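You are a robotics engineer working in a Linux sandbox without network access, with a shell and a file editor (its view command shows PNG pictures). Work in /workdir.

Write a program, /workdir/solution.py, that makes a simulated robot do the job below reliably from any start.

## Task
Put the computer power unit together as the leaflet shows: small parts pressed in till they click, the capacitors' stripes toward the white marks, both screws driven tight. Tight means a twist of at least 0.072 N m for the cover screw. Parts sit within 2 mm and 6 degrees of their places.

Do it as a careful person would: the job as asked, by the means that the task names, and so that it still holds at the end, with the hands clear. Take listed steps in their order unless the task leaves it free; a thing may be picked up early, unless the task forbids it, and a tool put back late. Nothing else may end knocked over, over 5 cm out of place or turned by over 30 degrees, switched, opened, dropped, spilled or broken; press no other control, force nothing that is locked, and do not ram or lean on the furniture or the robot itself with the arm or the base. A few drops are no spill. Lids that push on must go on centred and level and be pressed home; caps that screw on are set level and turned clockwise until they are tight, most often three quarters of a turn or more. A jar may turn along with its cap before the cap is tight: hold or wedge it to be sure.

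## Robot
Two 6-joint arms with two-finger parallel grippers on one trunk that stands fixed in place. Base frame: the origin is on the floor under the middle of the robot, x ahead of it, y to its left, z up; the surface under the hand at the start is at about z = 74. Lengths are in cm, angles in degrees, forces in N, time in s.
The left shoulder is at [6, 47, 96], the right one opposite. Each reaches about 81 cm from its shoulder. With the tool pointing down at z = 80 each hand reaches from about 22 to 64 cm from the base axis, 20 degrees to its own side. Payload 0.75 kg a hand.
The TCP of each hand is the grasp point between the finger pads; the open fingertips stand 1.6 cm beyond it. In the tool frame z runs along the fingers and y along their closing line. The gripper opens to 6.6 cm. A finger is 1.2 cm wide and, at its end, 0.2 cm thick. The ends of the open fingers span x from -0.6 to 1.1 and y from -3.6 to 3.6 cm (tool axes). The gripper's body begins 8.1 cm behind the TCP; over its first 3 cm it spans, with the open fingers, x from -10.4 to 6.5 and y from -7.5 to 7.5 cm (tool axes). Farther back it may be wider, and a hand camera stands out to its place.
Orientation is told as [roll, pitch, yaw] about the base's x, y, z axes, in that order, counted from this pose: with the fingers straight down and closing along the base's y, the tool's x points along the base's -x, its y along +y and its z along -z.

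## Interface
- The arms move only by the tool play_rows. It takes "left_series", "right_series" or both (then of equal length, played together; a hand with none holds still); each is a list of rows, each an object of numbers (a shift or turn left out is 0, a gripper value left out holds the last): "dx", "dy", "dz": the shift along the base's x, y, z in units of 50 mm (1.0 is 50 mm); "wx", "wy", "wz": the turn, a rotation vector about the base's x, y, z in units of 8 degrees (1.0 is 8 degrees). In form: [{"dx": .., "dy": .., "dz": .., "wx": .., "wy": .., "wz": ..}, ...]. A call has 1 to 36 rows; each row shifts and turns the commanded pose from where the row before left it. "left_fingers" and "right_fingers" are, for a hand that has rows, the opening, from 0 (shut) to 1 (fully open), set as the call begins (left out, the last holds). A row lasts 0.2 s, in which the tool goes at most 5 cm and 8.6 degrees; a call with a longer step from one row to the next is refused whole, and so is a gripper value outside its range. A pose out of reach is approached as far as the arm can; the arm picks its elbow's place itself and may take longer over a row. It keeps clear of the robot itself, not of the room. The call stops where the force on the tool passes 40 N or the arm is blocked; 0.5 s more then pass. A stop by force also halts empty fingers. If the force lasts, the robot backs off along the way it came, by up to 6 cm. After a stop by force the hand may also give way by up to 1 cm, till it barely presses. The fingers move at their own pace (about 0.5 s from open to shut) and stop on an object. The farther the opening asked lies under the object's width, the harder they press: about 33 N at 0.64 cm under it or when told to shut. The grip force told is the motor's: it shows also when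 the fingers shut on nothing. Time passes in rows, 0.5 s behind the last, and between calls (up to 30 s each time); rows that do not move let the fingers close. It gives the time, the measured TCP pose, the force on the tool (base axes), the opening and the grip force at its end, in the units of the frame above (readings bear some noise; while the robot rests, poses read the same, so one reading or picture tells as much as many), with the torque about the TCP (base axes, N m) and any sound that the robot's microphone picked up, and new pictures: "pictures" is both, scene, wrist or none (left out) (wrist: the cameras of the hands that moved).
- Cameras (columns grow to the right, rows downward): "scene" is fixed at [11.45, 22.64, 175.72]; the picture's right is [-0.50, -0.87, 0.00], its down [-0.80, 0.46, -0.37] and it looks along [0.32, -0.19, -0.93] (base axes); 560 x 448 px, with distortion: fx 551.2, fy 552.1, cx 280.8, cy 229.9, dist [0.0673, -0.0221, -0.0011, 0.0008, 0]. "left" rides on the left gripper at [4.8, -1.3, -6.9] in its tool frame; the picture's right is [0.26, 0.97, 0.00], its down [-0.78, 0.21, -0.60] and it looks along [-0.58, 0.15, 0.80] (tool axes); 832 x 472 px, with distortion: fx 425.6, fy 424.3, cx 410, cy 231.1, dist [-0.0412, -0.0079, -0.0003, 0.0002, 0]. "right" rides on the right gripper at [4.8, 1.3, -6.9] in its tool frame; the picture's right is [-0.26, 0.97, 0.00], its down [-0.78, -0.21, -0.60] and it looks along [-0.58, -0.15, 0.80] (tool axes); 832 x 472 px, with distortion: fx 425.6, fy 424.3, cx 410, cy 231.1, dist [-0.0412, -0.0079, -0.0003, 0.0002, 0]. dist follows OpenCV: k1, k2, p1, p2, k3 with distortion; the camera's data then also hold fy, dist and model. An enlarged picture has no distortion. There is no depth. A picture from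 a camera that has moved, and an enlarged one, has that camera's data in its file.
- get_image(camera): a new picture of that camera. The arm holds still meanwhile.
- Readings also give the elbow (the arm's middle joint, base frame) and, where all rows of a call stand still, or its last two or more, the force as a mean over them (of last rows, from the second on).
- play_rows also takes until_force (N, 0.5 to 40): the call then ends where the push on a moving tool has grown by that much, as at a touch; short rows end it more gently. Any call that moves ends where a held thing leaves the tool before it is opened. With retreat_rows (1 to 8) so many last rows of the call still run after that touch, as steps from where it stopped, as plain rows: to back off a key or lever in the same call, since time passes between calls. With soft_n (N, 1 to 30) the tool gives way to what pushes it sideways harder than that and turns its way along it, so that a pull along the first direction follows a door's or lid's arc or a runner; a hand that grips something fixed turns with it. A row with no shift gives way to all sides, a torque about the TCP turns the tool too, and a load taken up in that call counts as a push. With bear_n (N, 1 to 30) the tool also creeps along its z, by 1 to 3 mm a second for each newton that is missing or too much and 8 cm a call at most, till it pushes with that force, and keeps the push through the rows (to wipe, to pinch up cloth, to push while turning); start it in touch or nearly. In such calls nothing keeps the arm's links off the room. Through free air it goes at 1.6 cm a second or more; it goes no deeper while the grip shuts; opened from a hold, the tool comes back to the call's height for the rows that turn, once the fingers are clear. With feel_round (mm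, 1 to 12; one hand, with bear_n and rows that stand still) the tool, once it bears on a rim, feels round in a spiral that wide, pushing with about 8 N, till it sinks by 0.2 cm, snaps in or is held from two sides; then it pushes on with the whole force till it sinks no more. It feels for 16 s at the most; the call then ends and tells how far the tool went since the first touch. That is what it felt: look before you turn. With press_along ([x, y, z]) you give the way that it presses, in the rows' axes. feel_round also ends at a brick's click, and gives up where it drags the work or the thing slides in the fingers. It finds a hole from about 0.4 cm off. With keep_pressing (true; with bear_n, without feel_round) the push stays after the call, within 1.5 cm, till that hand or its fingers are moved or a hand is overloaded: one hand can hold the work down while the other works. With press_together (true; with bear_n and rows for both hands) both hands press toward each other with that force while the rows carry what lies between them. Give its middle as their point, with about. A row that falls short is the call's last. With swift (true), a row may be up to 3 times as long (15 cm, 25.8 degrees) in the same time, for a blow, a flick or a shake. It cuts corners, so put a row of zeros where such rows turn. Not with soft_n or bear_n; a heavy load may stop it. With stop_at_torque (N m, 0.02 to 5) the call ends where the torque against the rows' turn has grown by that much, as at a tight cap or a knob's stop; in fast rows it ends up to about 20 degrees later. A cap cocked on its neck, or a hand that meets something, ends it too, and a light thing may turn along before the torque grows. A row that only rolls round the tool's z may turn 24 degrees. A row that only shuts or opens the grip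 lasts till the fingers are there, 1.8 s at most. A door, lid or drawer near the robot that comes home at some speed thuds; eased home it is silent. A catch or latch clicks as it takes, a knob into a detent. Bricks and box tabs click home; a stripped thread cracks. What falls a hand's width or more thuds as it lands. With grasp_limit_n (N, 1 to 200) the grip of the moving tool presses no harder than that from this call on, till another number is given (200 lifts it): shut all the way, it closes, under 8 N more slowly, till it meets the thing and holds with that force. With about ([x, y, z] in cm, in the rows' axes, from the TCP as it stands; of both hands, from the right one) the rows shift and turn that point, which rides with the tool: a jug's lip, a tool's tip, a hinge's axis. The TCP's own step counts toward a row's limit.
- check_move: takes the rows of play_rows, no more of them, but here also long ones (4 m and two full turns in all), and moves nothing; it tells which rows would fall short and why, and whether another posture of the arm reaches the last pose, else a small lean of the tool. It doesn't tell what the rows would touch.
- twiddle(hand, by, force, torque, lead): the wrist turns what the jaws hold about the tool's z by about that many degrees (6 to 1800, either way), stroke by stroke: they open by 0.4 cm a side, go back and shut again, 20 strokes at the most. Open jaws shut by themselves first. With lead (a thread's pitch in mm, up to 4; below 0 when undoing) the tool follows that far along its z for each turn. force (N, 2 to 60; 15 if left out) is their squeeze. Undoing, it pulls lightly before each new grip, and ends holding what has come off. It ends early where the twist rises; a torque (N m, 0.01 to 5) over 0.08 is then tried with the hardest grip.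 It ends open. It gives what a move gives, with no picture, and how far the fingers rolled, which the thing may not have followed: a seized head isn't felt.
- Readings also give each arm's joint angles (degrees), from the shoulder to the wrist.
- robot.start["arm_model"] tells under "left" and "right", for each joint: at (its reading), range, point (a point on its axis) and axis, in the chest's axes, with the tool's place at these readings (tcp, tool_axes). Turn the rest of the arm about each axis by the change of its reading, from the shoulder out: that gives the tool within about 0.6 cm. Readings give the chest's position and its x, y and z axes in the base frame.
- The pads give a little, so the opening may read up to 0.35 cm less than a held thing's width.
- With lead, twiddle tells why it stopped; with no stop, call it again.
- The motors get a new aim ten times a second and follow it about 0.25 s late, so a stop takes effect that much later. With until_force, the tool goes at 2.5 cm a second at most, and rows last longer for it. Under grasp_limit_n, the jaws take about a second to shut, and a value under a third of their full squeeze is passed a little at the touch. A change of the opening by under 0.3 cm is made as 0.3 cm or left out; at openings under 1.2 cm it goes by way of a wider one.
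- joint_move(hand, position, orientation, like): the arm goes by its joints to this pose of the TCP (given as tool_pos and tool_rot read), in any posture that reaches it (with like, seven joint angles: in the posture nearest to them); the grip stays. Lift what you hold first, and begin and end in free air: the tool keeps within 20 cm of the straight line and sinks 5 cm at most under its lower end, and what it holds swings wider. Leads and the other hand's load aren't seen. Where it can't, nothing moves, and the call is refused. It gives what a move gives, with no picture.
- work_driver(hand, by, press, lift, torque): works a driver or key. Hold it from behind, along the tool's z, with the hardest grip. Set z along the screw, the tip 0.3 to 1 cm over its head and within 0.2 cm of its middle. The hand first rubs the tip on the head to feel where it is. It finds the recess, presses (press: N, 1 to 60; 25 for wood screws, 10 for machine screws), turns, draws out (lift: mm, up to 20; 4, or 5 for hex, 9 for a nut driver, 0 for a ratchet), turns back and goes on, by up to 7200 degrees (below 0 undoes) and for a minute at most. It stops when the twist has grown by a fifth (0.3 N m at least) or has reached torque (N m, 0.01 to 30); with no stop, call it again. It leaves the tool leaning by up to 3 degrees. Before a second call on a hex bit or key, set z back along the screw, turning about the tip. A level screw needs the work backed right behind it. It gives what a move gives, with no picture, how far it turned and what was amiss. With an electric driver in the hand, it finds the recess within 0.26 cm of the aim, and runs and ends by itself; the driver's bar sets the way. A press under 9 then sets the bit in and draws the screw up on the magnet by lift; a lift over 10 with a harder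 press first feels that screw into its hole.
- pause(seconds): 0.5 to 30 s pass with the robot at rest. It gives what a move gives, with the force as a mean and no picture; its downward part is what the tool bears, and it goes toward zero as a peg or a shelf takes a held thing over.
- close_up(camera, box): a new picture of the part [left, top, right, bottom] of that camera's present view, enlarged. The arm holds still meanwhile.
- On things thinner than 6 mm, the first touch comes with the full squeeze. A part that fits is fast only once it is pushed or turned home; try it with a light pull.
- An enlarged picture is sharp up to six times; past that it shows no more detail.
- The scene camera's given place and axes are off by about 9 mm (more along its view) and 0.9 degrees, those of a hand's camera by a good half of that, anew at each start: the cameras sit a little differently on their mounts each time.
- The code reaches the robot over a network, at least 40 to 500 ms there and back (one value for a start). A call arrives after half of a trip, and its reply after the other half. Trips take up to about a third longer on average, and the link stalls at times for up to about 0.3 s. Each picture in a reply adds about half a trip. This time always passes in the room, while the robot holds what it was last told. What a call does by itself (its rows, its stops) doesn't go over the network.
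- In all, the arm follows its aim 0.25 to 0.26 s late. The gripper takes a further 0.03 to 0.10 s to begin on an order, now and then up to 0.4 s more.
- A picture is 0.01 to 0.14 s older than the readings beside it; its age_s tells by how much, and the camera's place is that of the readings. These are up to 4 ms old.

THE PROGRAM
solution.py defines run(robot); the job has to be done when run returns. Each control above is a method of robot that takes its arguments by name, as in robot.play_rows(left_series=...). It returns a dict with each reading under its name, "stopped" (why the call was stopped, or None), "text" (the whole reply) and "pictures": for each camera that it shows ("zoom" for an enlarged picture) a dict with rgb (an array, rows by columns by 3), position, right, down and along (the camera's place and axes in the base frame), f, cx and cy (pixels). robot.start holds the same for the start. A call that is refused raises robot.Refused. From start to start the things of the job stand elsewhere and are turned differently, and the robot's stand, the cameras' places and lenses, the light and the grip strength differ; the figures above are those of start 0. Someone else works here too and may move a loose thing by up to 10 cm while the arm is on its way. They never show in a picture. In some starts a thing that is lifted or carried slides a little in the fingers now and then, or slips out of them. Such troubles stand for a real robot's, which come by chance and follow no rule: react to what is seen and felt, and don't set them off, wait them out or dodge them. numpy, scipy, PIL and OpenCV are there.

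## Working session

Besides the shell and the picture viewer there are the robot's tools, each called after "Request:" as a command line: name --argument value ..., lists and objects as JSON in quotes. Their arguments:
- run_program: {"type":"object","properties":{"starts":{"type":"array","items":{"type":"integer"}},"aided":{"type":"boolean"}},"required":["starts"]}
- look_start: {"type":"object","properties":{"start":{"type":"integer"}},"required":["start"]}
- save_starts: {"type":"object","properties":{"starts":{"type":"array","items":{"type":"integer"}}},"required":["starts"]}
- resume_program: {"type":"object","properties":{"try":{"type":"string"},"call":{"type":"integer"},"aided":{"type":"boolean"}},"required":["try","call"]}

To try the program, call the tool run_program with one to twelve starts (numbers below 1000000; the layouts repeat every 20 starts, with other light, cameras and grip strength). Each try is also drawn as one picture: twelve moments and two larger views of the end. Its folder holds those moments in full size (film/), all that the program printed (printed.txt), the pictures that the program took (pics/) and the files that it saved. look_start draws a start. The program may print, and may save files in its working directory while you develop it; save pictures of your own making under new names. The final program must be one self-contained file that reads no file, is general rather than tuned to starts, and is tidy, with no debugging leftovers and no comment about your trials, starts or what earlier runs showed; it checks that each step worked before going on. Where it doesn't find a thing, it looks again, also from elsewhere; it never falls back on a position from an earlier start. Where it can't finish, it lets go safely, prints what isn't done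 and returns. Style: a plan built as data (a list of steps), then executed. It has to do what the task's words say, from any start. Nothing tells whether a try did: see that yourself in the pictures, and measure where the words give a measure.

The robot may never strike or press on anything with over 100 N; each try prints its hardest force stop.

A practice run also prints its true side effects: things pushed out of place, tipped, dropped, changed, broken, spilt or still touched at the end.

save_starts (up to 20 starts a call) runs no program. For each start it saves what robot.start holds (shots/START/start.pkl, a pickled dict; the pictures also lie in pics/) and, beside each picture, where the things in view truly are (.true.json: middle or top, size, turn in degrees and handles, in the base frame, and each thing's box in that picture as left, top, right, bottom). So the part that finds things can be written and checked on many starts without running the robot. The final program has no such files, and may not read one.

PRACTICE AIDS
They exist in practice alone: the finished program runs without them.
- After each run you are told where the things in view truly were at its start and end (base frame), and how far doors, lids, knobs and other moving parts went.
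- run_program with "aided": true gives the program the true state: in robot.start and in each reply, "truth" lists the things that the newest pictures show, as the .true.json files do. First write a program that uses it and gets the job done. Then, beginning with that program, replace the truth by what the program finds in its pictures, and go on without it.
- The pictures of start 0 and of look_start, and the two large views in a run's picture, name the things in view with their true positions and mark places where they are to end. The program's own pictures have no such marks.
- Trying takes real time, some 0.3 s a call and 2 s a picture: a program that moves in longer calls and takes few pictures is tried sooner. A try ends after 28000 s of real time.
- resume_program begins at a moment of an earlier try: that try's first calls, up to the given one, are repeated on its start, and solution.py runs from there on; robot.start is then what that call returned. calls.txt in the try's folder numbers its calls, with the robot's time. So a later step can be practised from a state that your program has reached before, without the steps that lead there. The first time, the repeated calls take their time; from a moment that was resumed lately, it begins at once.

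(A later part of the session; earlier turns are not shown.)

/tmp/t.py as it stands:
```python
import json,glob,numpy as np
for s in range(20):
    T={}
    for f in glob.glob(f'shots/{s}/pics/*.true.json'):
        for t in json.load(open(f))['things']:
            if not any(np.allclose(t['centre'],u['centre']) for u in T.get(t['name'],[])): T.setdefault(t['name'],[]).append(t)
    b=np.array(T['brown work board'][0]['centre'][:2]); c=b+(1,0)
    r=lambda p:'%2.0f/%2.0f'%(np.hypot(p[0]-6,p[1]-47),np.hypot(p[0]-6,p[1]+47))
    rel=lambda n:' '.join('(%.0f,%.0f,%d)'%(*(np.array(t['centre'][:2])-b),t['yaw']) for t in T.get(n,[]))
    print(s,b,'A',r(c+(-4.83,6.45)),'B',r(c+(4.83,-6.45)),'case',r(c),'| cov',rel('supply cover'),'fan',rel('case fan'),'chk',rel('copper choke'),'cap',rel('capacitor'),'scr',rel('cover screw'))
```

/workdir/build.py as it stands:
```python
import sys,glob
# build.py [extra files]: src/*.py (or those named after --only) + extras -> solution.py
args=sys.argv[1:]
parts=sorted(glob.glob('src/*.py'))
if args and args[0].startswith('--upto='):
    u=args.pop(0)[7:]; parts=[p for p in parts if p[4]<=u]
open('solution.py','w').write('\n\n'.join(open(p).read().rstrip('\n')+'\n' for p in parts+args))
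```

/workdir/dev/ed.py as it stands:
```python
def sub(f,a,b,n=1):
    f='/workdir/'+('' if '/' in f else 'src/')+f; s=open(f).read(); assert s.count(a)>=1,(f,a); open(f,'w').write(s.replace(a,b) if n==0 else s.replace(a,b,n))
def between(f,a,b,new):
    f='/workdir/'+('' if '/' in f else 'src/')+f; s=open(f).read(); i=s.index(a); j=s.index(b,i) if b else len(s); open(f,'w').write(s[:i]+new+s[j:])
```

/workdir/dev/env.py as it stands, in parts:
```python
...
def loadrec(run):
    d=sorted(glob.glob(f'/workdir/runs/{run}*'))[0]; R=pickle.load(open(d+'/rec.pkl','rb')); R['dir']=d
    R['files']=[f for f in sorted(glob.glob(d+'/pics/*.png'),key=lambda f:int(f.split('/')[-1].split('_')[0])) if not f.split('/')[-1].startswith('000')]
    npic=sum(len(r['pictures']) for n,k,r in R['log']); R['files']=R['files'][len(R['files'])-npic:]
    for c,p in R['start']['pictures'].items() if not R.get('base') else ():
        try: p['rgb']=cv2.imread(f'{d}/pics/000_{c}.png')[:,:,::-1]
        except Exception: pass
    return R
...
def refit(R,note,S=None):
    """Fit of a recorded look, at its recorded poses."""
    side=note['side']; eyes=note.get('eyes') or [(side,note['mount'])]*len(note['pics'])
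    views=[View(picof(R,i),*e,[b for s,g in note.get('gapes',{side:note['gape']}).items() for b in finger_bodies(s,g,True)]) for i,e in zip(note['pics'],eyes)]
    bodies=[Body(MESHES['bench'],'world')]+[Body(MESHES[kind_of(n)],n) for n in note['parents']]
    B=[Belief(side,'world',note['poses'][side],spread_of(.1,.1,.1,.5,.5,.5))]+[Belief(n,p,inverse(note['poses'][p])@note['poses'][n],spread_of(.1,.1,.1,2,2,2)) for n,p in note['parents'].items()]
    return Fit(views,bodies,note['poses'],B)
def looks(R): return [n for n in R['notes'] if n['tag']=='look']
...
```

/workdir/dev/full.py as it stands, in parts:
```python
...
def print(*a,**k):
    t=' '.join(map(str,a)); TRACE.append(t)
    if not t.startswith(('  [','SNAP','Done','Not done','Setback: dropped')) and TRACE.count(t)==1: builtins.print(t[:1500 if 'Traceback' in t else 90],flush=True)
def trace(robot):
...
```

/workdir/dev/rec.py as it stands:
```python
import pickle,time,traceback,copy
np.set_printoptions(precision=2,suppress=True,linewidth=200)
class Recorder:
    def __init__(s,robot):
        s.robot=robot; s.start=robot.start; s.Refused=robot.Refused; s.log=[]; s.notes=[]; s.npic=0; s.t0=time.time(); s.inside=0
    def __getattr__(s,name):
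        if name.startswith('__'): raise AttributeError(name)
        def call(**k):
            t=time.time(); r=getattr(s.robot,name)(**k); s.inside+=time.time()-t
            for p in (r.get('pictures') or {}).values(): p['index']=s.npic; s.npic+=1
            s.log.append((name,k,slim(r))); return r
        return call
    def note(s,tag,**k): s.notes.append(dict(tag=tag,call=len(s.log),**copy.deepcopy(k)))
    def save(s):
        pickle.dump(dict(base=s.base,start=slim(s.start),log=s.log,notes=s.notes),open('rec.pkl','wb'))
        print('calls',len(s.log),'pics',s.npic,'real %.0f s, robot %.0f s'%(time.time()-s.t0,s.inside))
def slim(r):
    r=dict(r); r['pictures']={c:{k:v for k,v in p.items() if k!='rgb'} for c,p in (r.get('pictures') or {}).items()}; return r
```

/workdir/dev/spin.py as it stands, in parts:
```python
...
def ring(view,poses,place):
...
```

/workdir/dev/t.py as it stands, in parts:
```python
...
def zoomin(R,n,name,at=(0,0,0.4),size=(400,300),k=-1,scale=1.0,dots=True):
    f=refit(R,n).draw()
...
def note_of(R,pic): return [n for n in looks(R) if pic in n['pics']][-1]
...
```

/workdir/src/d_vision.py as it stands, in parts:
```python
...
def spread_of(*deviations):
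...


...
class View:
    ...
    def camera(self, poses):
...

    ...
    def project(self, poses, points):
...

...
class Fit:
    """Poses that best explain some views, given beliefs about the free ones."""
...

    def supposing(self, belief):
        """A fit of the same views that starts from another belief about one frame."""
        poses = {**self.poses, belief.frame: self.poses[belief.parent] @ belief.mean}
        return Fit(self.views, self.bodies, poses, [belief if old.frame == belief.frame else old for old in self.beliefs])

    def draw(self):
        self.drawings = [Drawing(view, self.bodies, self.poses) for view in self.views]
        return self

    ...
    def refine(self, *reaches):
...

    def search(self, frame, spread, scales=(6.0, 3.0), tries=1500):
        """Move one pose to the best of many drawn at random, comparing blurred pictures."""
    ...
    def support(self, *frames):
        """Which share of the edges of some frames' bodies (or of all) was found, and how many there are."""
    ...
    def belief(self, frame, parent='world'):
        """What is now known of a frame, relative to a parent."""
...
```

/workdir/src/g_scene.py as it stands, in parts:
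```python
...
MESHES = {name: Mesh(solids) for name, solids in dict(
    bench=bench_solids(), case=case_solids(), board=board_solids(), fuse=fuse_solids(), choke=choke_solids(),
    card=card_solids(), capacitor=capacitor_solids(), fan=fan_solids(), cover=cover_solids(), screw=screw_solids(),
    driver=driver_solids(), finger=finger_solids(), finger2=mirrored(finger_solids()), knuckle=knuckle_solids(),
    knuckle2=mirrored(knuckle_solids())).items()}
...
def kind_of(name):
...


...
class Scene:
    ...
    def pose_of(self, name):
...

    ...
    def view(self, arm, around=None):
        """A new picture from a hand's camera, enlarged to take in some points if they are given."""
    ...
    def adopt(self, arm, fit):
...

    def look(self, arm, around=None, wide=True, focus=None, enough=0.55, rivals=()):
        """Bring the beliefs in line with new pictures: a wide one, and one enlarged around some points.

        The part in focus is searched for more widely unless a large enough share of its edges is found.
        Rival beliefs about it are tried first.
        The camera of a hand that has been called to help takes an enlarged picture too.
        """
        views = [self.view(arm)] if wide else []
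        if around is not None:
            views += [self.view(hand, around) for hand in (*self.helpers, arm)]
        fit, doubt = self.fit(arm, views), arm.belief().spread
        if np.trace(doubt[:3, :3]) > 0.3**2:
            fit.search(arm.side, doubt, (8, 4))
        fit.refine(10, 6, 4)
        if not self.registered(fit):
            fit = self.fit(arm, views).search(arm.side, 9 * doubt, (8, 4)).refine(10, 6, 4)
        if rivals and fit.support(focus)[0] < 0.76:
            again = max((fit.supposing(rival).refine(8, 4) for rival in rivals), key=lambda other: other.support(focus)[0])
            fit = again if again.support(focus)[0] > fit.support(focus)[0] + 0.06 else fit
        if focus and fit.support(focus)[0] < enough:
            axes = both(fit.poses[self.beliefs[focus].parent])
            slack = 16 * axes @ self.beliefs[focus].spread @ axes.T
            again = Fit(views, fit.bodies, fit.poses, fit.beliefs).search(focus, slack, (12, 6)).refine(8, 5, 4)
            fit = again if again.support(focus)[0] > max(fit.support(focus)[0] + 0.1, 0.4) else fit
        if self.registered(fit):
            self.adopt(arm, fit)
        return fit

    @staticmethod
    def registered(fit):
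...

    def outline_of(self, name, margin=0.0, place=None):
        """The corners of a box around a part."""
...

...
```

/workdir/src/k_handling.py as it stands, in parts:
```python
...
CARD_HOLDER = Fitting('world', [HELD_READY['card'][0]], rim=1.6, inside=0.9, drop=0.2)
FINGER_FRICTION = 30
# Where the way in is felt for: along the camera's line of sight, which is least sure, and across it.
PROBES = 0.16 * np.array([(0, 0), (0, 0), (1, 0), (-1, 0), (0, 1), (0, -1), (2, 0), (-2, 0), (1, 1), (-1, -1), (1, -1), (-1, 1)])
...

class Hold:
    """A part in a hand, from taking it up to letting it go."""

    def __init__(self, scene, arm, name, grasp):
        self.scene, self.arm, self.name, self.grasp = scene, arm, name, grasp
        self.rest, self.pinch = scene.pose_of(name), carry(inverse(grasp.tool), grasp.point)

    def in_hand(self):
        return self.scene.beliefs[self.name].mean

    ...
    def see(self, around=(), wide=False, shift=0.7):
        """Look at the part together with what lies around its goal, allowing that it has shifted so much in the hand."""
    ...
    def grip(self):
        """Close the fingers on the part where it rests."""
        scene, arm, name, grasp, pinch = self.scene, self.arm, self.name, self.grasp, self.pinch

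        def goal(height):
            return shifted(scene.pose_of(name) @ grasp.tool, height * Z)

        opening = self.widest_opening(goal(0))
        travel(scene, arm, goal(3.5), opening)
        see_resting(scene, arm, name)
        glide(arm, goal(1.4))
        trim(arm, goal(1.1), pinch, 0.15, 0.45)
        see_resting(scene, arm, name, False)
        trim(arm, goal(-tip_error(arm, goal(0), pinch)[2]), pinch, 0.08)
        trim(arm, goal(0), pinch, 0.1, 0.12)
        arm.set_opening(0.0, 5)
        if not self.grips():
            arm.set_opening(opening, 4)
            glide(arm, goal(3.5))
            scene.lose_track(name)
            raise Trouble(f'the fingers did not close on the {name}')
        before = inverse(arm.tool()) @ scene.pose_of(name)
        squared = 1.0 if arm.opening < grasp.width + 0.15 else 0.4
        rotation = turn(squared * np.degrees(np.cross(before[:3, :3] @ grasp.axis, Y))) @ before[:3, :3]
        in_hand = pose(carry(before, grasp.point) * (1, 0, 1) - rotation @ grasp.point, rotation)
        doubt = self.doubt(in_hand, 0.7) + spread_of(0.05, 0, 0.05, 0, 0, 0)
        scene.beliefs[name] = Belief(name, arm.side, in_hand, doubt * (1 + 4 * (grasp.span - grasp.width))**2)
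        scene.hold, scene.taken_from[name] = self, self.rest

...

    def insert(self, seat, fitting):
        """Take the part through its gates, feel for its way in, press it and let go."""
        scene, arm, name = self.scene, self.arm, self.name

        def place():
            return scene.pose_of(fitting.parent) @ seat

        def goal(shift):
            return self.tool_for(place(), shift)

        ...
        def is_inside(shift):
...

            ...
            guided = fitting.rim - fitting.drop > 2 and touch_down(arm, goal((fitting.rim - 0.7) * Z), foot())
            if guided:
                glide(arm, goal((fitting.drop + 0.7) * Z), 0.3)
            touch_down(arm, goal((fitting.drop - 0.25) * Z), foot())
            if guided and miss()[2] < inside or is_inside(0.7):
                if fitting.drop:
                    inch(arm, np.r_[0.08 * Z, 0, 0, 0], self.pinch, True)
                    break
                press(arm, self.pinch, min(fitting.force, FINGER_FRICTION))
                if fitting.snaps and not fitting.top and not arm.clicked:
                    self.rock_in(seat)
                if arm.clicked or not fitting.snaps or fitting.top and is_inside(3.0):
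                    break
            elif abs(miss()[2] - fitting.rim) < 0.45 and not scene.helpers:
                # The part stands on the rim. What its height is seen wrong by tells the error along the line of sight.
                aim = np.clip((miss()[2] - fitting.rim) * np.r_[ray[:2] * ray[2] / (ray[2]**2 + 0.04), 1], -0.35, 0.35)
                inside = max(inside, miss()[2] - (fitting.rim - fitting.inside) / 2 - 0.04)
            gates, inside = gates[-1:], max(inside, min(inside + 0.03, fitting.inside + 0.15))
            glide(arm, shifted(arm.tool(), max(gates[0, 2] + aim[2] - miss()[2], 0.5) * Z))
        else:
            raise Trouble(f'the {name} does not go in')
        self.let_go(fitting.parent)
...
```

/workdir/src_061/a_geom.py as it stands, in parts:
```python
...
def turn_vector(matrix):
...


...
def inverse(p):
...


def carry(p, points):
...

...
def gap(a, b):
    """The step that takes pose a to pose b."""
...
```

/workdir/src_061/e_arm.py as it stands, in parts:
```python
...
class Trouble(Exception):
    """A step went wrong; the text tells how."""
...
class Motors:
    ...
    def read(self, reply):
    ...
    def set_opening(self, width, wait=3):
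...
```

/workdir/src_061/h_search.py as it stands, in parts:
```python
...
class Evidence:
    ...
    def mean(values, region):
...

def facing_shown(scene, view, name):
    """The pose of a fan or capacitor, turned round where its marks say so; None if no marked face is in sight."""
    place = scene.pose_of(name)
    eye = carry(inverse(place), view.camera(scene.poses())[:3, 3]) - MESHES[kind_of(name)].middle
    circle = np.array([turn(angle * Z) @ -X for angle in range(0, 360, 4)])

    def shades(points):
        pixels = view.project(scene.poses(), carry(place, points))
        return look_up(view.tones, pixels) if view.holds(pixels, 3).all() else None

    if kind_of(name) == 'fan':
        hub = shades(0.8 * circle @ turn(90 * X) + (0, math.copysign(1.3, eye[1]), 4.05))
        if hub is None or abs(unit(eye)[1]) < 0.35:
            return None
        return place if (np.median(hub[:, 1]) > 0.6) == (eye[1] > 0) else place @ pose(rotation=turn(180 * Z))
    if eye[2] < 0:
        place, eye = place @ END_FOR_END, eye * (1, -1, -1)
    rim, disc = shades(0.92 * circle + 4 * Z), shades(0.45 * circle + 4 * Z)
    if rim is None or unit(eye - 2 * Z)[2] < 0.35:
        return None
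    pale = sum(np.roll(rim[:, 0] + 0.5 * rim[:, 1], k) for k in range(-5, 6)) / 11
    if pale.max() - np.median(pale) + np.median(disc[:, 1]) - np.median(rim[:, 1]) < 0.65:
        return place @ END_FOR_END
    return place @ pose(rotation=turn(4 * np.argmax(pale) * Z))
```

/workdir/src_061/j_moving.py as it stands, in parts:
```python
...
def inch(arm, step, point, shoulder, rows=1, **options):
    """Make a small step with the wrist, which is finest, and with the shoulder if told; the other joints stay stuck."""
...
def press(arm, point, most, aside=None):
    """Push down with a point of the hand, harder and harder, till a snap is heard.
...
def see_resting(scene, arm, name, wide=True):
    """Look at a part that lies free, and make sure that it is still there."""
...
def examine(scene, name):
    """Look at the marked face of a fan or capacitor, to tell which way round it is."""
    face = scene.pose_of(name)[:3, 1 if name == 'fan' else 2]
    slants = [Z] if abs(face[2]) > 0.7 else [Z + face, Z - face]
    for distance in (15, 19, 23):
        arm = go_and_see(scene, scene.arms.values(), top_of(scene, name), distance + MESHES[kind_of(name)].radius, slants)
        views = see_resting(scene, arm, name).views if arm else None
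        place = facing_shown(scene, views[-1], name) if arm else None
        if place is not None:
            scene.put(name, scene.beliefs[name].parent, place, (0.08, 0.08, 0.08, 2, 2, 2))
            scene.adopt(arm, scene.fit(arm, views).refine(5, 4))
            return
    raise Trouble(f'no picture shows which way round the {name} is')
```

View /workdir/v/a.png

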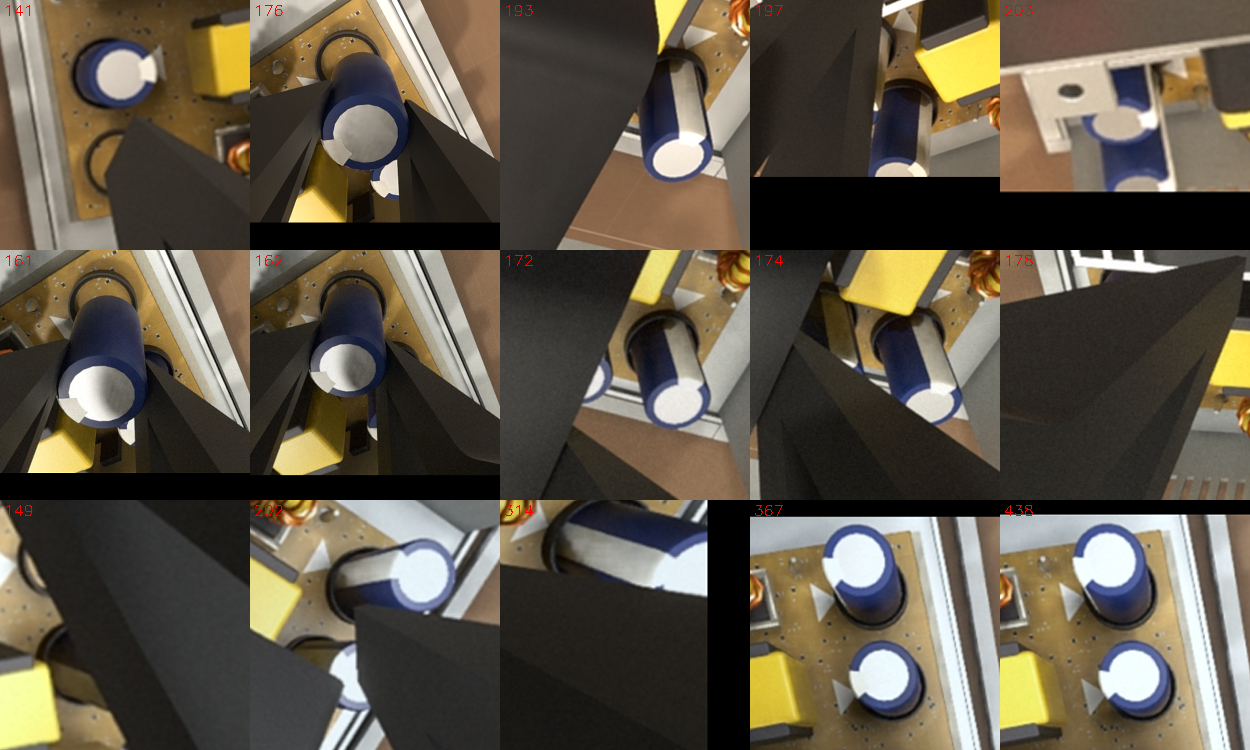

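```bash
cd /workdir && python3 - <<'EOF'
exec(open('/workdir/dev/ed.py').read())
between('d_vision.py', '    def supposing(self, belief):', '    def draw(self):', '''    def supposing(self, belief, place=None):
        """A fit of the same views with another belief about one frame, which starts where that has it or at a place."""
        poses = {**self.poses, belief.frame: self.poses[belief.parent] @ belief.mean if place is None else place}
        return Fit(self.views, self.bodies, poses, [belief if old.frame == belief.frame else old for old in self.beliefs])

''')
sub('h_search.py', 'def facing_shown(scene, view, name):', 'def facing_shown(poses, view, name):')
sub('h_search.py', '''    place = scene.pose_of(name)
    eye = carry(inverse(place), view.camera(scene.poses())[:3, 3]) - MESHES[kind_of(name)].middle''', '''    place = poses[name]
    eye = carry(inverse(place), view.camera(poses)[:3, 3]) - MESHES[kind_of(name)].middle''')
sub('h_search.py', "pixels = view.project(scene.poses(), carry(place, points))\n        return look_up", "pixels = view.project(poses, carry(place, points))\n        return look_up")
s=open('src/h_search.py').read().rstrip('\n')+'''


def follow_stripe(fit, belief):
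    """A fit with a capacitor turned about its axis as its stripe shows, unless that explains the pictures worse."""
    name, spin = belief.frame, np.r_[0, 0, 0, 4 * belief.mean[:3, 2]]
    place = facing_shown(fit.poses, fit.views[-1], name)
    if place is None or place[:3, 2] @ fit.poses[name][:3, 2] < 0:
        return fit
    turned = belief._replace(mean=belief.mean @ inverse(fit.poses[name]) @ place, spread=belief.spread + np.outer(spin, spin))
    again = fit.supposing(turned, place).refine(5, 4)
    return again if again.support(name)[0] > fit.support(name)[0] - 0.01 else fit
'''
open('src/h_search.py','w').write(s)
sub('j_moving.py', 'facing_shown(scene, views[-1], name)', 'facing_shown(scene.poses(), views[-1], name)')
sub('g_scene.py', '''        if self.registered(fit):
            self.adopt(arm, fit)
        return fit

    @staticmethod''', '''        if focus and kind_of(focus) == 'capacitor':
            fit = follow_stripe(fit, self.beliefs[focus])
        if self.registered(fit):
            self.adopt(arm, fit)
        return fit

    @staticmethod''')
sub('k_handling.py', '''class Hold:
''', '''def is_misturned(scene, name, place):
    """Whether a capacitor's stripe points beside its mark; the other parts are squared by their seats."""
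    return kind_of(name) == 'capacitor' and abs(gap(place, scene.pose_of(name))[5]) > 4


class Hold:
''')
sub('k_handling.py', '''                press(arm, self.pinch, min(fitting.force, FINGER_FRICTION))
''', '''                if not is_misturned(scene, name, place()):
                    press(arm, self.pinch, min(fitting.force, FINGER_FRICTION))
''')
sub('k_handling.py', '''                if arm.clicked or not fitting.snaps or fitting.top and is_inside(3.0):
                    break
''', '''                if arm.clicked or not fitting.snaps:
                    break
                if fitting.top and is_inside(3.0) and not is_misturned(scene, name, place()):
                    break
''')
sub('k_handling.py', '''    see_resting(scene, arm, name)
    arm.set_opening(0.0)
''', '''    see_resting(scene, arm, name)
    if is_misturned(scene, name, scene.pose_of(parent) @ place):
        raise Trouble(f'the {name} has turned in its ring')
    arm.set_opening(0.0)
''')
EOF
grep -n facing_shown src/*.py dev/*.py | cut -c1-140; cat dev/off.py | head -12
cat > dev/spin3.py <<'EOF'
"""spin3.py RUNGLOB... : what follow_stripe makes of the recorded looks at capacitors."""
exec(open('/workdir/dev/spin.py').read().split('for g in')[0])
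import re
for g in sys.argv[1:]:
  for d in sorted(glob.glob('/workdir/runs/'+g)):
    R=loadrec(d.split('/')[-1]); L=open(d+'/trace.txt').read().split('\n'); notes={n['pics'][-1]:n for n in looks(R)}
    for name in ('capacitor 1','capacitor 2'):
        starts=[i for i,l in enumerate(L) if 'PLAN '+name in l and 'final True' in l]
        if not starts: continue
        out=[]
        for l in L[starts[-1]:]:
            if l.startswith(('Done','Could')): break
            if 'picked' in l: out.append('PICK')
            if 'pressed' in l: out.append('PRESS'+l[-1])
            m=re.search(r'look .* %s (\S+)/.* pic (\d+)'%name,l)
            if m and int(m.group(2)) in notes:
                n=notes[int(m.group(2))]; f=refit(R,n)
                f.beliefs=[b._replace(spread=spread_of(.04,.04,.06,.7,1.5,.7)) if b.frame==name else b for b in f.beliefs]; f.refine(4)
                b=[b for b in f.beliefs if b.frame==name][0]; g2=follow_stripe(f,b); r=ring(f.views[-1],g2.poses,g2.poses[name])
                out.append('%s%.0f/%s'%('x'*(g2 is f),turn_vector(inverse(n['poses'][name])@g2.poses[name])[2],'?' if r is None else '%.0f'%r[0]))
        print(d.split('/')[-1][9:],name[-1],' '.join(out),flush=True)
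EOF
python3 build.py; export OMP_NUM_THREADS=1 OPENBLAS_NUM_THREADS=1; (timeout 500 python3 dev/spin3.py 061_start115 061_start122 061_start124 061_start127 054_start100 054_start101 054_start104 > /tmp/sp1.txt 2>&1 &) ; timeout 500 python3 dev/spin3.py 056_start105 056_start106 056_start107 056_start110 056_start111 053_start85 053_start91 > /tmp/sp2.txt 2>&1; sleep 10; cat /tmp/sp1.txt /tmp/sp2.txt
```

```text
src/h_search.py:284:def facing_shown(poses, view, name):
src/h_search.py:313:    place = facing_shown(fit.poses, fit.views[-1], name)
src/j_moving.py:312:        place = facing_shown(scene.poses(), views[-1], name) if arm else None
exec(open('/workdir/dev/env.py').read())
class Fake:
    def __init__(s,R): s.start=R['start']
def truth_of(R):
    T={}
    for r in [R['start']]+[l[2] for l in R['log']]:
        for t in r.get('truth') or []:
            if not any(u['centre']==t['centre'] for u in T.get(t['name'],[])): T.setdefault(t['name'],[]).append(t)
    return T
def survey_views(R):
    """yields (scene, arm, tag, picture) in order, with readings set"""
    S=Scene(Fake(R)); notes={n['call']:n for n in R['notes']}
115 1 0/0 -0/0 0/-1 PICK -0/0 x-0/0 3/0 PRESS0 3/0 24/1 PRESS1
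115 2 x0/-2 -0/-3 -0/-1 PICK -12/-2 -12/-1 -12/-1 -2/-2 PRESS1
122 1 -0/2 x-0/1 x0/2 PICK 0/1 0/1 x-0/1 PRESS1
122 2 -1/2 -1/3 x0/60 PICK -0/-2 0/-2 x0/-1 PRESS1
124 1 -0/1 -0/1 0/1 PICK -0/-0 -0/-0 0/-1 PRESS1
124 2 -1/1 -0/1 0/1 PICK 6/-1 5/-1 6/-1 PRESS1
127 1 -0/1 x-0/2 -0/1 PICK -0/0 -2/0 -1/0 PRESS1
127 2 0/-1 0/-0 0/69 PICK 0/-1 0/-1 -1/-1 PRESS1
100 1 0/2 0/1 -0/1 PICK -0/1 -0/-0 -0/-0 PRESS1
100 2 x-0/2 0/5 x0/64 PICK 0/-2 0/-3 1/-0 PRESS1
101 1 -0/-2 0/-2 -1/-1 PICK -0/-3 -0/-3 x0/-3 PRESS0 1/-3 0/-1 PRESS1
101 2 -0/2 -0/5 -0/-4 PICK -0/6 0/5 0/5 PRESS1
104 1 -1/1 -0/1 0/-0 PICK 0/1 -0/1 x-0/0 PRESS1
104 2 -0/4 1/2 x0/59 PICK 0/-1 0/-1 0/-1 PRESS1
105 1 0/0 -0/0 -0/1 PICK -0/1 0/1 8/1 PRESS1
105 2 -0/0 0/0 0/1 PICK 0/1 -0/0 x-0/1 PRESS1
106 1 0/0 -0/0 1/-0 PICK 3/0 2/0 3/0 PRESS1
106 2 0/-2 0/-2 -0/-1 PICK 8/-2 7/-2 7/-2 PRESS1
107 1 -0/1 -0/2 0/1 PICK 0/1 x0/1 x-0/1 PRESS0 -1/2 -5/-2 PRESS1
107 2 -0/2 0/3 0/2 PICK -0/4 0/4 0/5 PRESS1
110 1 0/2 -0/1 0/1 PICK -0/0 -0/0 -0/-0 PRESS1
110 2 -0/2 -0/1 1/3 PICK 0/1 0/-1 0/-1 PRESS0 x0/1 -2/2 PRESS1
111 1 0/-1 x0/-0 x-0/-146 PICK -0/-1 -0/-1 -0/-1 PRESS1
111 2 -0/2 -0/-0 2/-5 PICK 2/0 1/0 x0/1 PRESS1
85 1 -0/0 0/-0 -0/-0 PICK -0/1 5/1 6/-0 PRESS1
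85 2 -0/1 0/-1 -0/0 PICK 8/0 8/-0 8/0 PRESS1
91 1 x0/-1 x0/-0 x-0/-143 PICK -0/-1 -0/-1 -0/-1 PRESS1
91 2 0/-2 -0/-2 -0/-1 PICK 0/-2 0/-2 x0/-2 PRESS1
```

```bash
cd /workdir && cat > /tmp/a.py <<'EOF'
exec(open('/workdir/dev/t.py').read())
import re
ims=[]
for run in ('054_start101','056_start107','054_start94','054_start99'):
    R=loadrec(run); L=open(R['dir']+'/trace.txt').read().split('\n'); name='capacitor 2' if run!='054_start99' else 'capacitor 1'
    pics=[int(m.group(1)) for l in L for m in [re.search(r'look .* %s .* ray .* pic (\d+)'%name,l)] if m][-2:]
    for k in pics: ims.append(zoomin(R,note_of(R,k),name,at=(0,0,3.0),size=(320,360),scale=1.2))
cv2.imwrite('/workdir/v/a.png',np.vstack([np.hstack(ims[i:i+4]) for i in (0,4)])[...,::-1])
EOF
rm -f v/a.png; python3 /tmp/a.py
```

```text
(no output)
```

View /workdir/v/a.png

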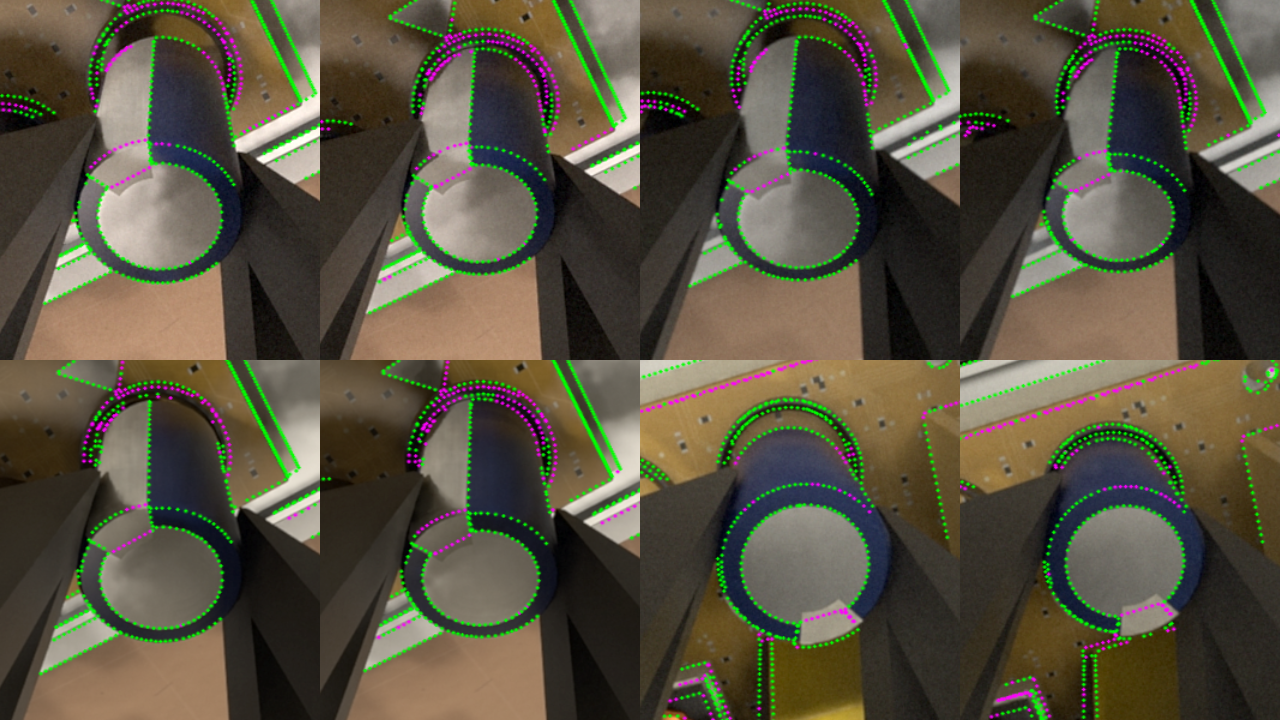

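```bash
cd /workdir && python3 dev/mk.py 061_start115 s5 7
```

```text
resume at call 301
```

Request:
resume_program --try "061_start115" --call 301

```text
start 115: the program ran to its end; ended at 1054 s after 268 calls; force stops 0; side effects: none; picture: runs/064_start115/film.png
truly, at the start (base frame, cm): supply board middle [48.5, 17.6, 78.6], turned -90.0 degrees; case fan middle [55.8, 32.0, 79.2], turned -9.0 degrees; supply cover middle [43.4, -17.6, 79.8], turned 83.0 degrees; ceramic fuse middle [31.0, 17.5, 76.3], turned -90.0 degrees; copper choke middle [36.5, 22.4, 76.1], turned 108.0 degrees; control card middle [31.0, 27.0, 77.8], turned -90.0 degrees; capacitor middle [42.8, 29.7, 76.3], turned 163.0 degrees; capacitor middle [53.6, 1.5, 76.3], turned 153.0 degrees; cover screw middle [29.3, 20.7, 75.5], turned -61.0 degrees; cover screw middle [29.8, -13.8, 75.5], turned -153.0 degrees; steel supply case middle [43.5, 0.4, 79.3], turned -90.0 degrees; brown work board middle [42.5, 0.5, 78.3], turned -90.0 degrees; cross screwdriver middle [33.8, -30.9, 85.4], turned -115.0 degrees; power unit leaflet middle [73.4, 2.0, 87.3], turned -89.0 degrees
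truly, at the end (base frame, cm): supply board middle [43.4, 1.3, 78.3], turned -90.0 degrees; supply cover middle [43.4, -17.6, 79.8], turned 83.0 degrees; ceramic fuse middle [38.1, 2.6, 77.4], turned -90.0 degrees; copper choke middle [42.8, 4.2, 78.1], turned 90.0 degrees; control card middle [40.0, 0.3, 78.8], turned -90.0 degrees; capacitor middle [47.7, 3.9, 78.3], turned -90.0 degrees; capacitor middle [47.7, 0.4, 78.3], turned -84.0 degrees; cross screwdriver middle [33.8, -30.9, 85.4], turned -115.0 degrees
calls 268 pics 75 real 546 s, robot 444 s
```

```bash
cd /workdir; grep -v 'trim left' runs/064_start115/trace.txt | awk '/final True/{f=1} /^Done/{f=0} f' | cut -c1-170;  python3 dev/spin2.py '064*'
```

```text
  [384 t698] PLAN capacitor 1 left lean 16>15 w2.1 final True to (5.22 -0.15 1.20|0 -0 0) cpu 0
  [386 t707] travel left (-5.43 32.18 7.57|-169 -45 -23) q [ 33  11 128 -24  37 -99] cpu 0.1
  [388 t707] look lwz reg 0.73/824 capacitor 1 0.86/257 (-5.70 32.48 0.20|-0 0 60) pic 29
  [391 t713] look lz reg 0.74/396 capacitor 1 0.85/157 (-5.71 32.49 0.18|-0 0 60) pic 30
  [398 t725] look lz reg 0.82/101 capacitor 1 0.85/226 (-5.85 32.62 2.97|0 0 60) ray [-0.12 -0.19 -0.97] pic 31
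  [398 t725] picked capacitor 1 opening 2.03 True slide [-0.08  0.06  0.04  0.65  0.82  0.3 ]
  [400 t733] travel left (4.75 -0.04 7.78|169 -45 21) q [  50   55   47   -6   65 -158] cpu 0.3
  [402 t733] look lwz reg 0.75/2237 capacitor 1 0.79/300 (4.24 -0.36 3.74|0 0 0) ray [-0.22  0.01 -0.98] pic 33
  [406 t740] look lz reg 0.74/1078 capacitor 1 0.77/143 (4.23 -0.29 2.14|-0 -1 -1) ray [-0.21  0.   -0.98] pic 34
  [416 t756] touch left [-0.14  0.12 -0.23  0.7  -0.03 -0.21] F [  7.2 -10.1   1.6]
  [417 t756] look lz reg 0.72/1051 capacitor 1 0.79/119 (4.26 -0.21 1.20|-0 1 4) ray [-0.22 -0.   -0.98] pic 35
  [421 t762] PLAY left True: heard: snap
  [422 t763] pressed None clicked 1
SNAP s6 call 424
  [507 t940] PLAN capacitor 2 left lean 7>8 w2.1 final True to (5.29 3.34 1.29|0 -1 0) cpu 0
  [508 t943] travel left (-5.21 33.12 7.56|150 -91 9) q [ 20  11 126   9  39 131] cpu 0.1
  [510 t943] look lwz reg 0.79/1043 capacitor 2 0.83/299 (-5.80 32.58 0.11|0 1 -62) pic 65
  [513 t949] look lz reg 0.78/611 capacitor 2 0.84/170 (-5.79 32.58 0.09|0 1 -62) pic 66
  [522 t965] look lz reg 0.83/386 capacitor 2 0.85/227 (-5.65 32.43 3.07|0 -0 -62) ray [-0.23  0.2  -0.95] pic 67
  [522 t965] picked capacitor 2 opening 2.05 True slide [-0.06  0.02  0.06 -0.74  1.29  0.15]
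  [525 t981] travel left (4.85 3.20 8.09|178 -1 11) q [  48   56   44   -5   75 -131] cpu 0.5
  [527 t981] look lwz reg 0.72/2276 capacitor 2 0.81/299 (4.40 3.10 3.76|-1 -0 -4) ray [-0.28 -0.12 -0.95] pic 69
  [529 t985] look lz reg 0.73/1245 capacitor 2 0.75/154 (4.17 3.46 2.06|0 -0 -0) ray [-0.27 -0.13 -0.95] pic 70
  [544 t1010] touch left [ 0.02 -0.02 -0.23 -0.33 -0.   -2.08] F [ 8.3 -8.7  4.4]
  [545 t1010] look lz reg 0.74/1211 capacitor 2 0.75/137 (4.19 3.32 1.21|-0 -1 -6) ray [-0.26 -0.14 -0.96] pic 71
  [546 t1010] look lz reg 0.75/1180 capacitor 2 0.76/137 (4.15 3.28 1.18|-1 -1 -6) ray [-0.26 -0.14 -0.95] pic 72
  [550 t1018] look lz reg 0.76/1134 capacitor 2 0.77/137 (4.39 3.31 1.99|-0 -2 0) ray [-0.24 -0.16 -0.96] pic 73
  [559 t1032] touch left [ 0.03 -0.03 -0.21 -0.52  0.81 -0.69] F [ 14.8 -16.1   1.1]
  [560 t1032] look lz reg 0.72/1107 capacitor 2 0.75/131 (4.16 3.36 1.19|0 -1 0) ray [-0.24 -0.15 -0.96] pic 74
  [564 t1038] PLAY left True: heard: snap
  [565 t1039] pressed None clicked 1
SNAP s7 call 567
115 1 > 0 0 0 PICK > 0 0 T 1(4) PRESS1
115 2 > 0 -0 -0 PICK > 1(-4) 2 T 2(-6) 2(-6) 3 T 2 PRESS1
```

```bash
cd /workdir && python3 - <<'EOF'
exec(open('/workdir/dev/ed.py').read())
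between('k_handling.py', 'def is_misturned(', 'class Hold:', '''def misturn(scene, name, place):
    """How far a capacitor has to be turned for its stripe to face the mark; other parts are squared by their seats."""
    return gap(scene.pose_of(name), place)[5] if kind_of(name) == 'capacitor' else 0.0


''')
sub('k_handling.py', 'FINGER_FRICTION = 30\n', 'FINGER_FRICTION, STRIPE_SLACK = 30, 3.5\n')
sub('k_handling.py', '''    def insert(self, seat, fitting):
''', '''    def square_up(self, place):
        """Turn a capacitor in its ring till its stripe faces the mark; tells whether the part is fit to be pressed."""
        scene, arm, name = self.scene, self.arm, self.name
        for _ in range(3):
            if arm.clicked or not 2 < abs(misturn(scene, name, place)) < 8:
                break
            inch(arm, np.r_[0, 0, 0, 0, 0, misturn(scene, name, place)], self.in_hand()[:3, 3], False)
            self.see([scene.outline_of(name, 1.5, place)])
        return abs(misturn(scene, name, place)) < STRIPE_SLACK

    def insert(self, seat, fitting):
''')
sub('k_handling.py', "if not is_misturned(scene, name, place()):\n", "if self.square_up(place()):\n")
sub('k_handling.py', '''                if arm.clicked or not fitting.snaps:
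                    break
                if fitting.top and is_inside(3.0) and not is_misturned(scene, name, place()):
                    break
''', '''                if arm.clicked or not fitting.snaps or fitting.top and is_inside(3.0) and self.square_up(place()):
                    break
''')
sub('k_handling.py', "    if is_misturned(scene, name, scene.pose_of(parent) @ place):", "    if abs(misturn(scene, name, scene.pose_of(parent) @ place)) > STRIPE_SLACK + 1:")
EOF
grep -n "SNAP" runs/064_start115/trace.txt; python3 dev/mid.py 064_start115 384; cat dev/mid.py | head -30; awk 'length>120' src/*.py | wc -l
```

```text
63:SNAP s6 call 424
133:SNAP s7 call 567
"""mid.py RUN CALL... : replays a run offline with its own code and saves the scene as it was after those calls."""
import sys,pickle,glob,os,io,contextlib
run,calls=sys.argv[1],sorted(map(int,sys.argv[2:]))
d=sorted(glob.glob(f'/workdir/runs/{run}*'))[0]
G={'__name__':'x'}; exec(compile(open(d+'/solution.py').read(),'sol','exec'),G)
exec(open('/workdir/dev/hooks.py').read(),G)
import cv2,numpy as np
R=pickle.load(open(d+'/rec.pkl','rb')); base=R.get('base',0)
files=[f for f in sorted(glob.glob(d+'/pics/*.png'),key=lambda f:int(f.split('/')[-1].split('_')[0])) if not f.split('/')[-1].startswith('000')]
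files=files[len(files)-sum(len(r['pictures']) for n,k,r in R['log']):]
snap=[n for n in R['notes'] if n['tag']=='snap' and n['call']+base<=calls[0]][-1]
class Stop(BaseException): pass
class Player:
    Refused=Exception; base=0; log=[]
    def __init__(s): s.i=snap['call']; s.start=[r for c,k,r in R['log'][:s.i] if 'left_tool_pos' in r][-1]
    def note(s,tag,**k):
        if tag=='snap': s.state=k['state']
    def __getattr__(s,name):
        def call(**k):
            if s.i+base==calls[0]:
                G['snapshot'](S,'mid'); pickle.dump(s.state,open(f'{d}/mid{calls[0]}.pkl','wb')); print('saved',calls.pop(0),S.hold and S.hold.name)
                if not calls: raise Stop
            n,kk,r=R['log'][s.i]; s.i+=1
            if n!=name: print('DIVERGED at',s.i+base,n,name); raise Stop
            return dict(r,pictures={c:dict(p,rgb=np.ascontiguousarray(cv2.imread(files[p['index']])[:,:,::-1])) for c,p in r['pictures'].items()})
        return call
P=Player(); S=G['restore'](P,snap['state'])
try: G['carry_out'](S,G['PLAN'][int(snap['name'][1:])+1:])
except Stop: pass
70Traceback (most recent call last):
  File "/workdir/dev/mid.py", line 11, in <module>
    snap=[n for n in R['notes'] if n['tag']=='snap' and n['call']+base<=calls[0]][-1]
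         ~~~~~~~~~~~~~~~~~~~~~~~~~~~~~~~~~~~~~~~~~~~~~~~~~~~~~~~~~~~~~~~~~~~~~~~~^^^^
IndexError: list index out of range
```

```bash
cd /workdir && python3 build.py && cp solution.py /tmp/before.py && awk 'length>120 {print FILENAME":"FNR": "$0}' src/*.py | sed 's#src/##'
```

```text
a_geom.py:117:         reach = np.where((reach > 8.0) & (reach < UPPER_ARM + FOREARM + 0.3), np.minimum(reach, UPPER_ARM + FOREARM - 0.01), np.nan)
c_models.py:37:             hull([(x, y, level[2]) for level in (low, high) for x in level[:2] for y in (-half_width, half_width)], paint)]
c_models.py:125:     solids = box((-0.09, 0.09), (-1.8, 1.8), (0.61, 4.63), 'green') + box((-0.09, 0.09), (-1.76, 1.76), (0, 0.61), 'brass')
c_models.py:135:     stripe = [radius * way + z * Z for way in arc for radius, z in ((1.11, 0.3), (1.11, 4.03), (0.76, 0.3), (0.76, 4.03))]
c_models.py:146:     solids = placed(box((-7.19, 7.19), (-7.81, 7.81), (-0.15, 0), 'slate') + twice(dot(*SCREW_HOLE, 0.01, 0.3, 'hole')), (0, 0, 7.76))
c_models.py:155:     return lathe([(0, -0.06), (0.08, -0.06), (0.24, 0.08), (0.24, 1.18), (0.44, 1.18), (0.44, 1.46), (0.34, 1.56), (0, 1.56)],
d_vision.py:79:         rays = np.concatenate([(pixels - self.centre) / self.f, np.ones(pixels.shape[:-1] + (1,))], -1) @ camera[:3, :3].T
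d_vision.py:206:         return (axes[:2] - (local[:, :2] / local[:, 2:])[:, :, None] * axes[2]) * (self.view.f / local[:, 2])[:, None, None]
d_vision.py:223:         offset = steps[2:-2][best] + np.clip((after - before) / np.maximum(2 * (2 * here - before - after), 1e-6), -0.5, 0.5)
d_vision.py:241:         rows = np.hstack([self.share(name)[:, None] * np.c_[across, np.radians(np.cross(world - poses[name][:3, 3], across))]
d_vision.py:270:         return Fit(self.views, self.bodies, poses, [belief if old.frame == belief.frame else old for old in self.beliefs])
d_vision.py:337:             soft = cv2.GaussianBlur(cv2.resize(image, None, fx=0.5, fy=0.5, interpolation=cv2.INTER_AREA), (0, 0), scale / 2)
e_arm.py:65:         return np.array([1, norm((self.kinematics.forward(joints)[:3, 3] - self.kinematics.shoulder)[:2]) / 50, 1, 1, 1, 1])
e_arm.py:68:         tools = [self.kinematics.forward(q + GRAVITY_SAG * self.leverage(q)) for q in [self.joints + self.lead, *commands]]
e_arm.py:90:         """Move along these joint angles, with a further lead for each if it is to push; tells whether every row was played."""
f_terrain.py:82:         """The least room of the arm from elbow to wrist, over the terrain and off the wall, for each of a stack of postures."""
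f_terrain.py:105:         cost = (np.maximum(35 - stretch, 0) / 20)**2 + (np.maximum(24 - stretch, 0) / 3.5)**2 + (joints[..., 3] / 150)**2
f_terrain.py:148:     for leans, (near, far) in itertools.product([(0, 0), (-0.7, 0), (0, -0.7)], [(2, 3), (2, 2), (1, 2), (1, 1), (0, 1), (0, 0)]):
g_scene.py:63:         self.beliefs = {name: Belief(name, 'world', place, spread_of(*doubt)) for name, (place, doubt) in HELD_READY.items()}
g_scene.py:128:         return Fit(views, self.bodies(), self.poses(), [*(hand.belief() for hand in (arm, *self.helpers)), *self.beliefs.values()])
g_scene.py:135:             self.beliefs[name] = new._replace(spread=new.spread + LEAST_DOUBT * (np.diag(new.spread) < 0.98 * np.diag(old.spread)))
g_scene.py:154:             again = max((fit.supposing(rival).refine(8, 4) for rival in rivals), key=lambda other: other.support(focus)[0])
g_scene.py:175:         return carry(self.pose_of(name) if place is None else place, corners(*zip(points.min(0) - margin, points.max(0) + margin)))
h_search.py:25:                'orange': (0.6, 0.3, 0.12), 'ochre': (0.6, 0.35, 0.15), 'black': (0.5, 0.11, 0.04), 'slate': (0.55, 0.11, 0.04)}
h_search.py:54:         image = cv2.morphologyEx(image, operation, cv2.getStructuringElement(cv2.MORPH_ELLIPSE, (1 + 2 * int(size / 2),) * 2))
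h_search.py:78:         Zinc has much the tone of the unit's sheet metal, so there it is told by being rough where the drawing is smooth.
h_search.py:86:         rough = morphed(cv2.GaussianBlur(self.tones[..., 0], (0, 0), 0.02 * per_cm), (cv2.MORPH_GRADIENT, 0.12 * per_cm))
h_search.py:91:         plain = morphed(self.likeness(drawn, (0.1, 0.06, 0.04)), (cv2.MORPH_OPEN, 0.12 * per_cm), (cv2.MORPH_CLOSE, 0.25 * per_cm))
h_search.py:94:         self.maps['zinc'] = np.where(free, self.of('zinc'), np.clip(rough / 0.12 - 1, -0.3 - 0.7 * smooth, 1) * self.weights).astype(np.float32)
h_search.py:115:         """Places on the bench or in a margin round it where a part's main paint shows, in patches rather than in thin lines."""
h_search.py:163:     """The pose in which a part best fills what shows in some views, of many that are strewn about these on the terrain."""
h_search.py:188:     inside, outside = (cv2.distanceTransform(np.uint8(mask), cv2.DIST_L2, 3) * drawing.depth[mine].mean() / drawing.view.f
h_search.py:217:     places = [evidence.best_place(kind, rest, spot, yaws) for yaws in np.arange(0, 180 if kind == 'cover' else 360, 15).reshape(2, -1)]
h_search.py:218:     return max((sighting_near(evidence, others, name, place, resting_doubt(kind), is_big(kind)) for place in places), key=merit)
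h_search.py:226:     """Whether a sighting is worth a closer look or, if strict, can be believed. Print on the bench is much like a screw."""
h_search.py:241:         if not plausible(hunch, kind, False) or past_edge(spot) > margin + 0.5 or any(norm(spot - other) < 1.5 for other in tried):
h_search.py:247:             scene.beliefs[name] = best.belief._replace(spread=best.belief.spread + spread_of(0.15, 0.15, 0.02, 0.5, 0.5, 1))
h_search.py:259:     """Look in views from different sides for a part that has fallen, maybe onto other things; tells whether it was found."""
h_search.py:316:     turned = belief._replace(mean=belief.mean @ inverse(fit.poses[name]) @ place, spread=belief.spread + np.outer(spin, spin))
i_grasp.py:7: Grip = namedtuple('Grip', 'point axes width depths lean slides up skews bulky risk', defaults=((0.0,), Z, (0,), False, 0.0))
i_grasp.py:41:     ends = top._replace(point=mesh.middle, axes=[along], width=np.ptp(mesh.points @ along), risk=2.0 * (kind == 'screw'))
i_grasp.py:46:     return [*(top._replace(point=spot, axes=rolled, depths=(0.35, 0.2, 0.05), skews=range(-40, 41, 8)) for spot in spots),
i_grasp.py:100:     return [lying(kind, place[:3, :3])] * (not is_upright(place)) + [rest for rest in LOOSE[kind][1] if is_upright(rest)]
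i_grasp.py:122:     return np.hstack([grasp_costs(arm, scene.terrain(arm, **changes), places, grasps, lift) for arm in scene.arms.values()])
i_grasp.py:131:     """The cheapest of some ways, by target and grasp, that keeps the arm off the robot's body; None if there is none."""
j_moving.py:16:     if not arm.follow([*arch(arm.joints, raised, 0), *arch(raised, arm.kinematics.backward(for_side(tool, arm.side)), 3)]):
j_moving.py:83:     """Bring a point of the hand to its goal, within a tolerance sideways and another in height, or till it bears on something."""
j_moving.py:187:     """Where a hand's camera can see a point that the other hand works at: the cost, the pose and the way from the point."""
j_moving.py:189:     choices = [(cost + penalty, tool, unit((tool @ arm.mount)[:3, 3] - target)) for distance, penalty in ((28, 0), (38, 0), (48, 6))
j_moving.py:195:     """Have the other camera join in the looks at a point, so that it sees it past a hand at a pose and between its fingers."""
j_moving.py:221:         if name not in scene.beliefs and kind_of(name) not in given_up and not spot_part(scene, arm, fit.views[0], name):
j_moving.py:262:         arm = go_and_see(scene, scene.arms.values(), spot, 13 + 1.5 * reach, [side] if side is Z else [side + 0.7 * way for way in (X, -X, Y, -Y)])
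j_moving.py:310:         arm = go_and_see(scene, scene.arms.values(), top_of(scene, name), distance + MESHES[kind_of(name)].radius, slants)
k_handling.py:13: PROBES = 0.16 * np.array([(0, 0), (0, 0), (1, 0), (-1, 0), (0, 1), (0, -1), (2, 0), (-2, 0), (1, 1), (-1, -1), (1, -1), (-1, 1)])
k_handling.py:60:         """How far the part may have slid between the fingers, mostly up or down, and turned about where they pinch it."""
k_handling.py:62:         return scale**2 * to_origin @ (spread_of(0.02, 0.03, 0.02, 0.7, 3.0, 0.7) + np.outer(slide, slide)) @ to_origin.T
k_handling.py:74:         """Look at the part together with what lies around its goal, allowing that it has shifted so much in the hand."""
k_handling.py:134:         inch(arm, tip_error(arm, self.tool_for(place, -0.15 * Z), pinch) * (0, 0, 1, 1, 1, 1), pinch, True, 4, touching=True)
k_handling.py:136:         scene.put(name, 'world', shifted(place, (scene.pose_of(name) - place)[:3, 3] * (1, 1, 0)), resting_doubt(kind_of(name)))
k_handling.py:166:         """Press a part that hangs up at one end with a slant, first towards its low end, till it is fast or comes free."""
k_handling.py:266:         """Put the part where it is easily taken again, away from the spots to be spared, or note that it has slipped out."""
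k_handling.py:281:         costs = np.min([grasp_costs(arm, scene.terrain(arm), pose(height * Z) @ places, [self.grasp], 3.0)[:, 0] + 10 * height
k_handling.py:431:     loose = [other for other in PARTS if other != name and other in scene.beliefs and scene.beliefs[other].parent == 'world']
k_handling.py:433:         move = np.isfinite(costs_for_both(scene, here[None], grasps, without=[other])).any() and plan_fetch(scene, other)
l_screws.py:40:     return arm.follow(path, force > 0, np.array([bearing(arm, point, -force * Z, joints) for joints in path]) if force else None)
l_screws.py:51:     scene.put(name, 'cover', scene.pose_of('cover') @ pose(hole_of(scene, name) + height * Z), (0.03, 0.03, 0.05, 0.5, 0.5, 0.5))
l_screws.py:67:         stroke = best_stroke(heading_costs(arm, terrain, centre(0.5), finger_hold(lean)[0], 2.2), range(50, 171, 20), 300)
l_screws.py:183:                 self.arm.follow([self.arm.joints] * 3, True, np.array([bearing(self.arm, self.tip(), -DRIVING_FORCE * Z)] * 3))
m_plan.py:10: SCREW_SEATS = [seat for sign in (1, -1) for seat in spun((sign * SCREW_HOLE[0], sign * SCREW_HOLE[1], COVER_TOP - 0.72), 24)]
m_plan.py:30:      Fitting('case', spun((*FAN_SLOT, 0.25), 1), rim=4.8, inside=3.5, gates=[(0, 0.45, 8.7)], drop=2.2, force=20, top=(0, 0, 8.02),
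```

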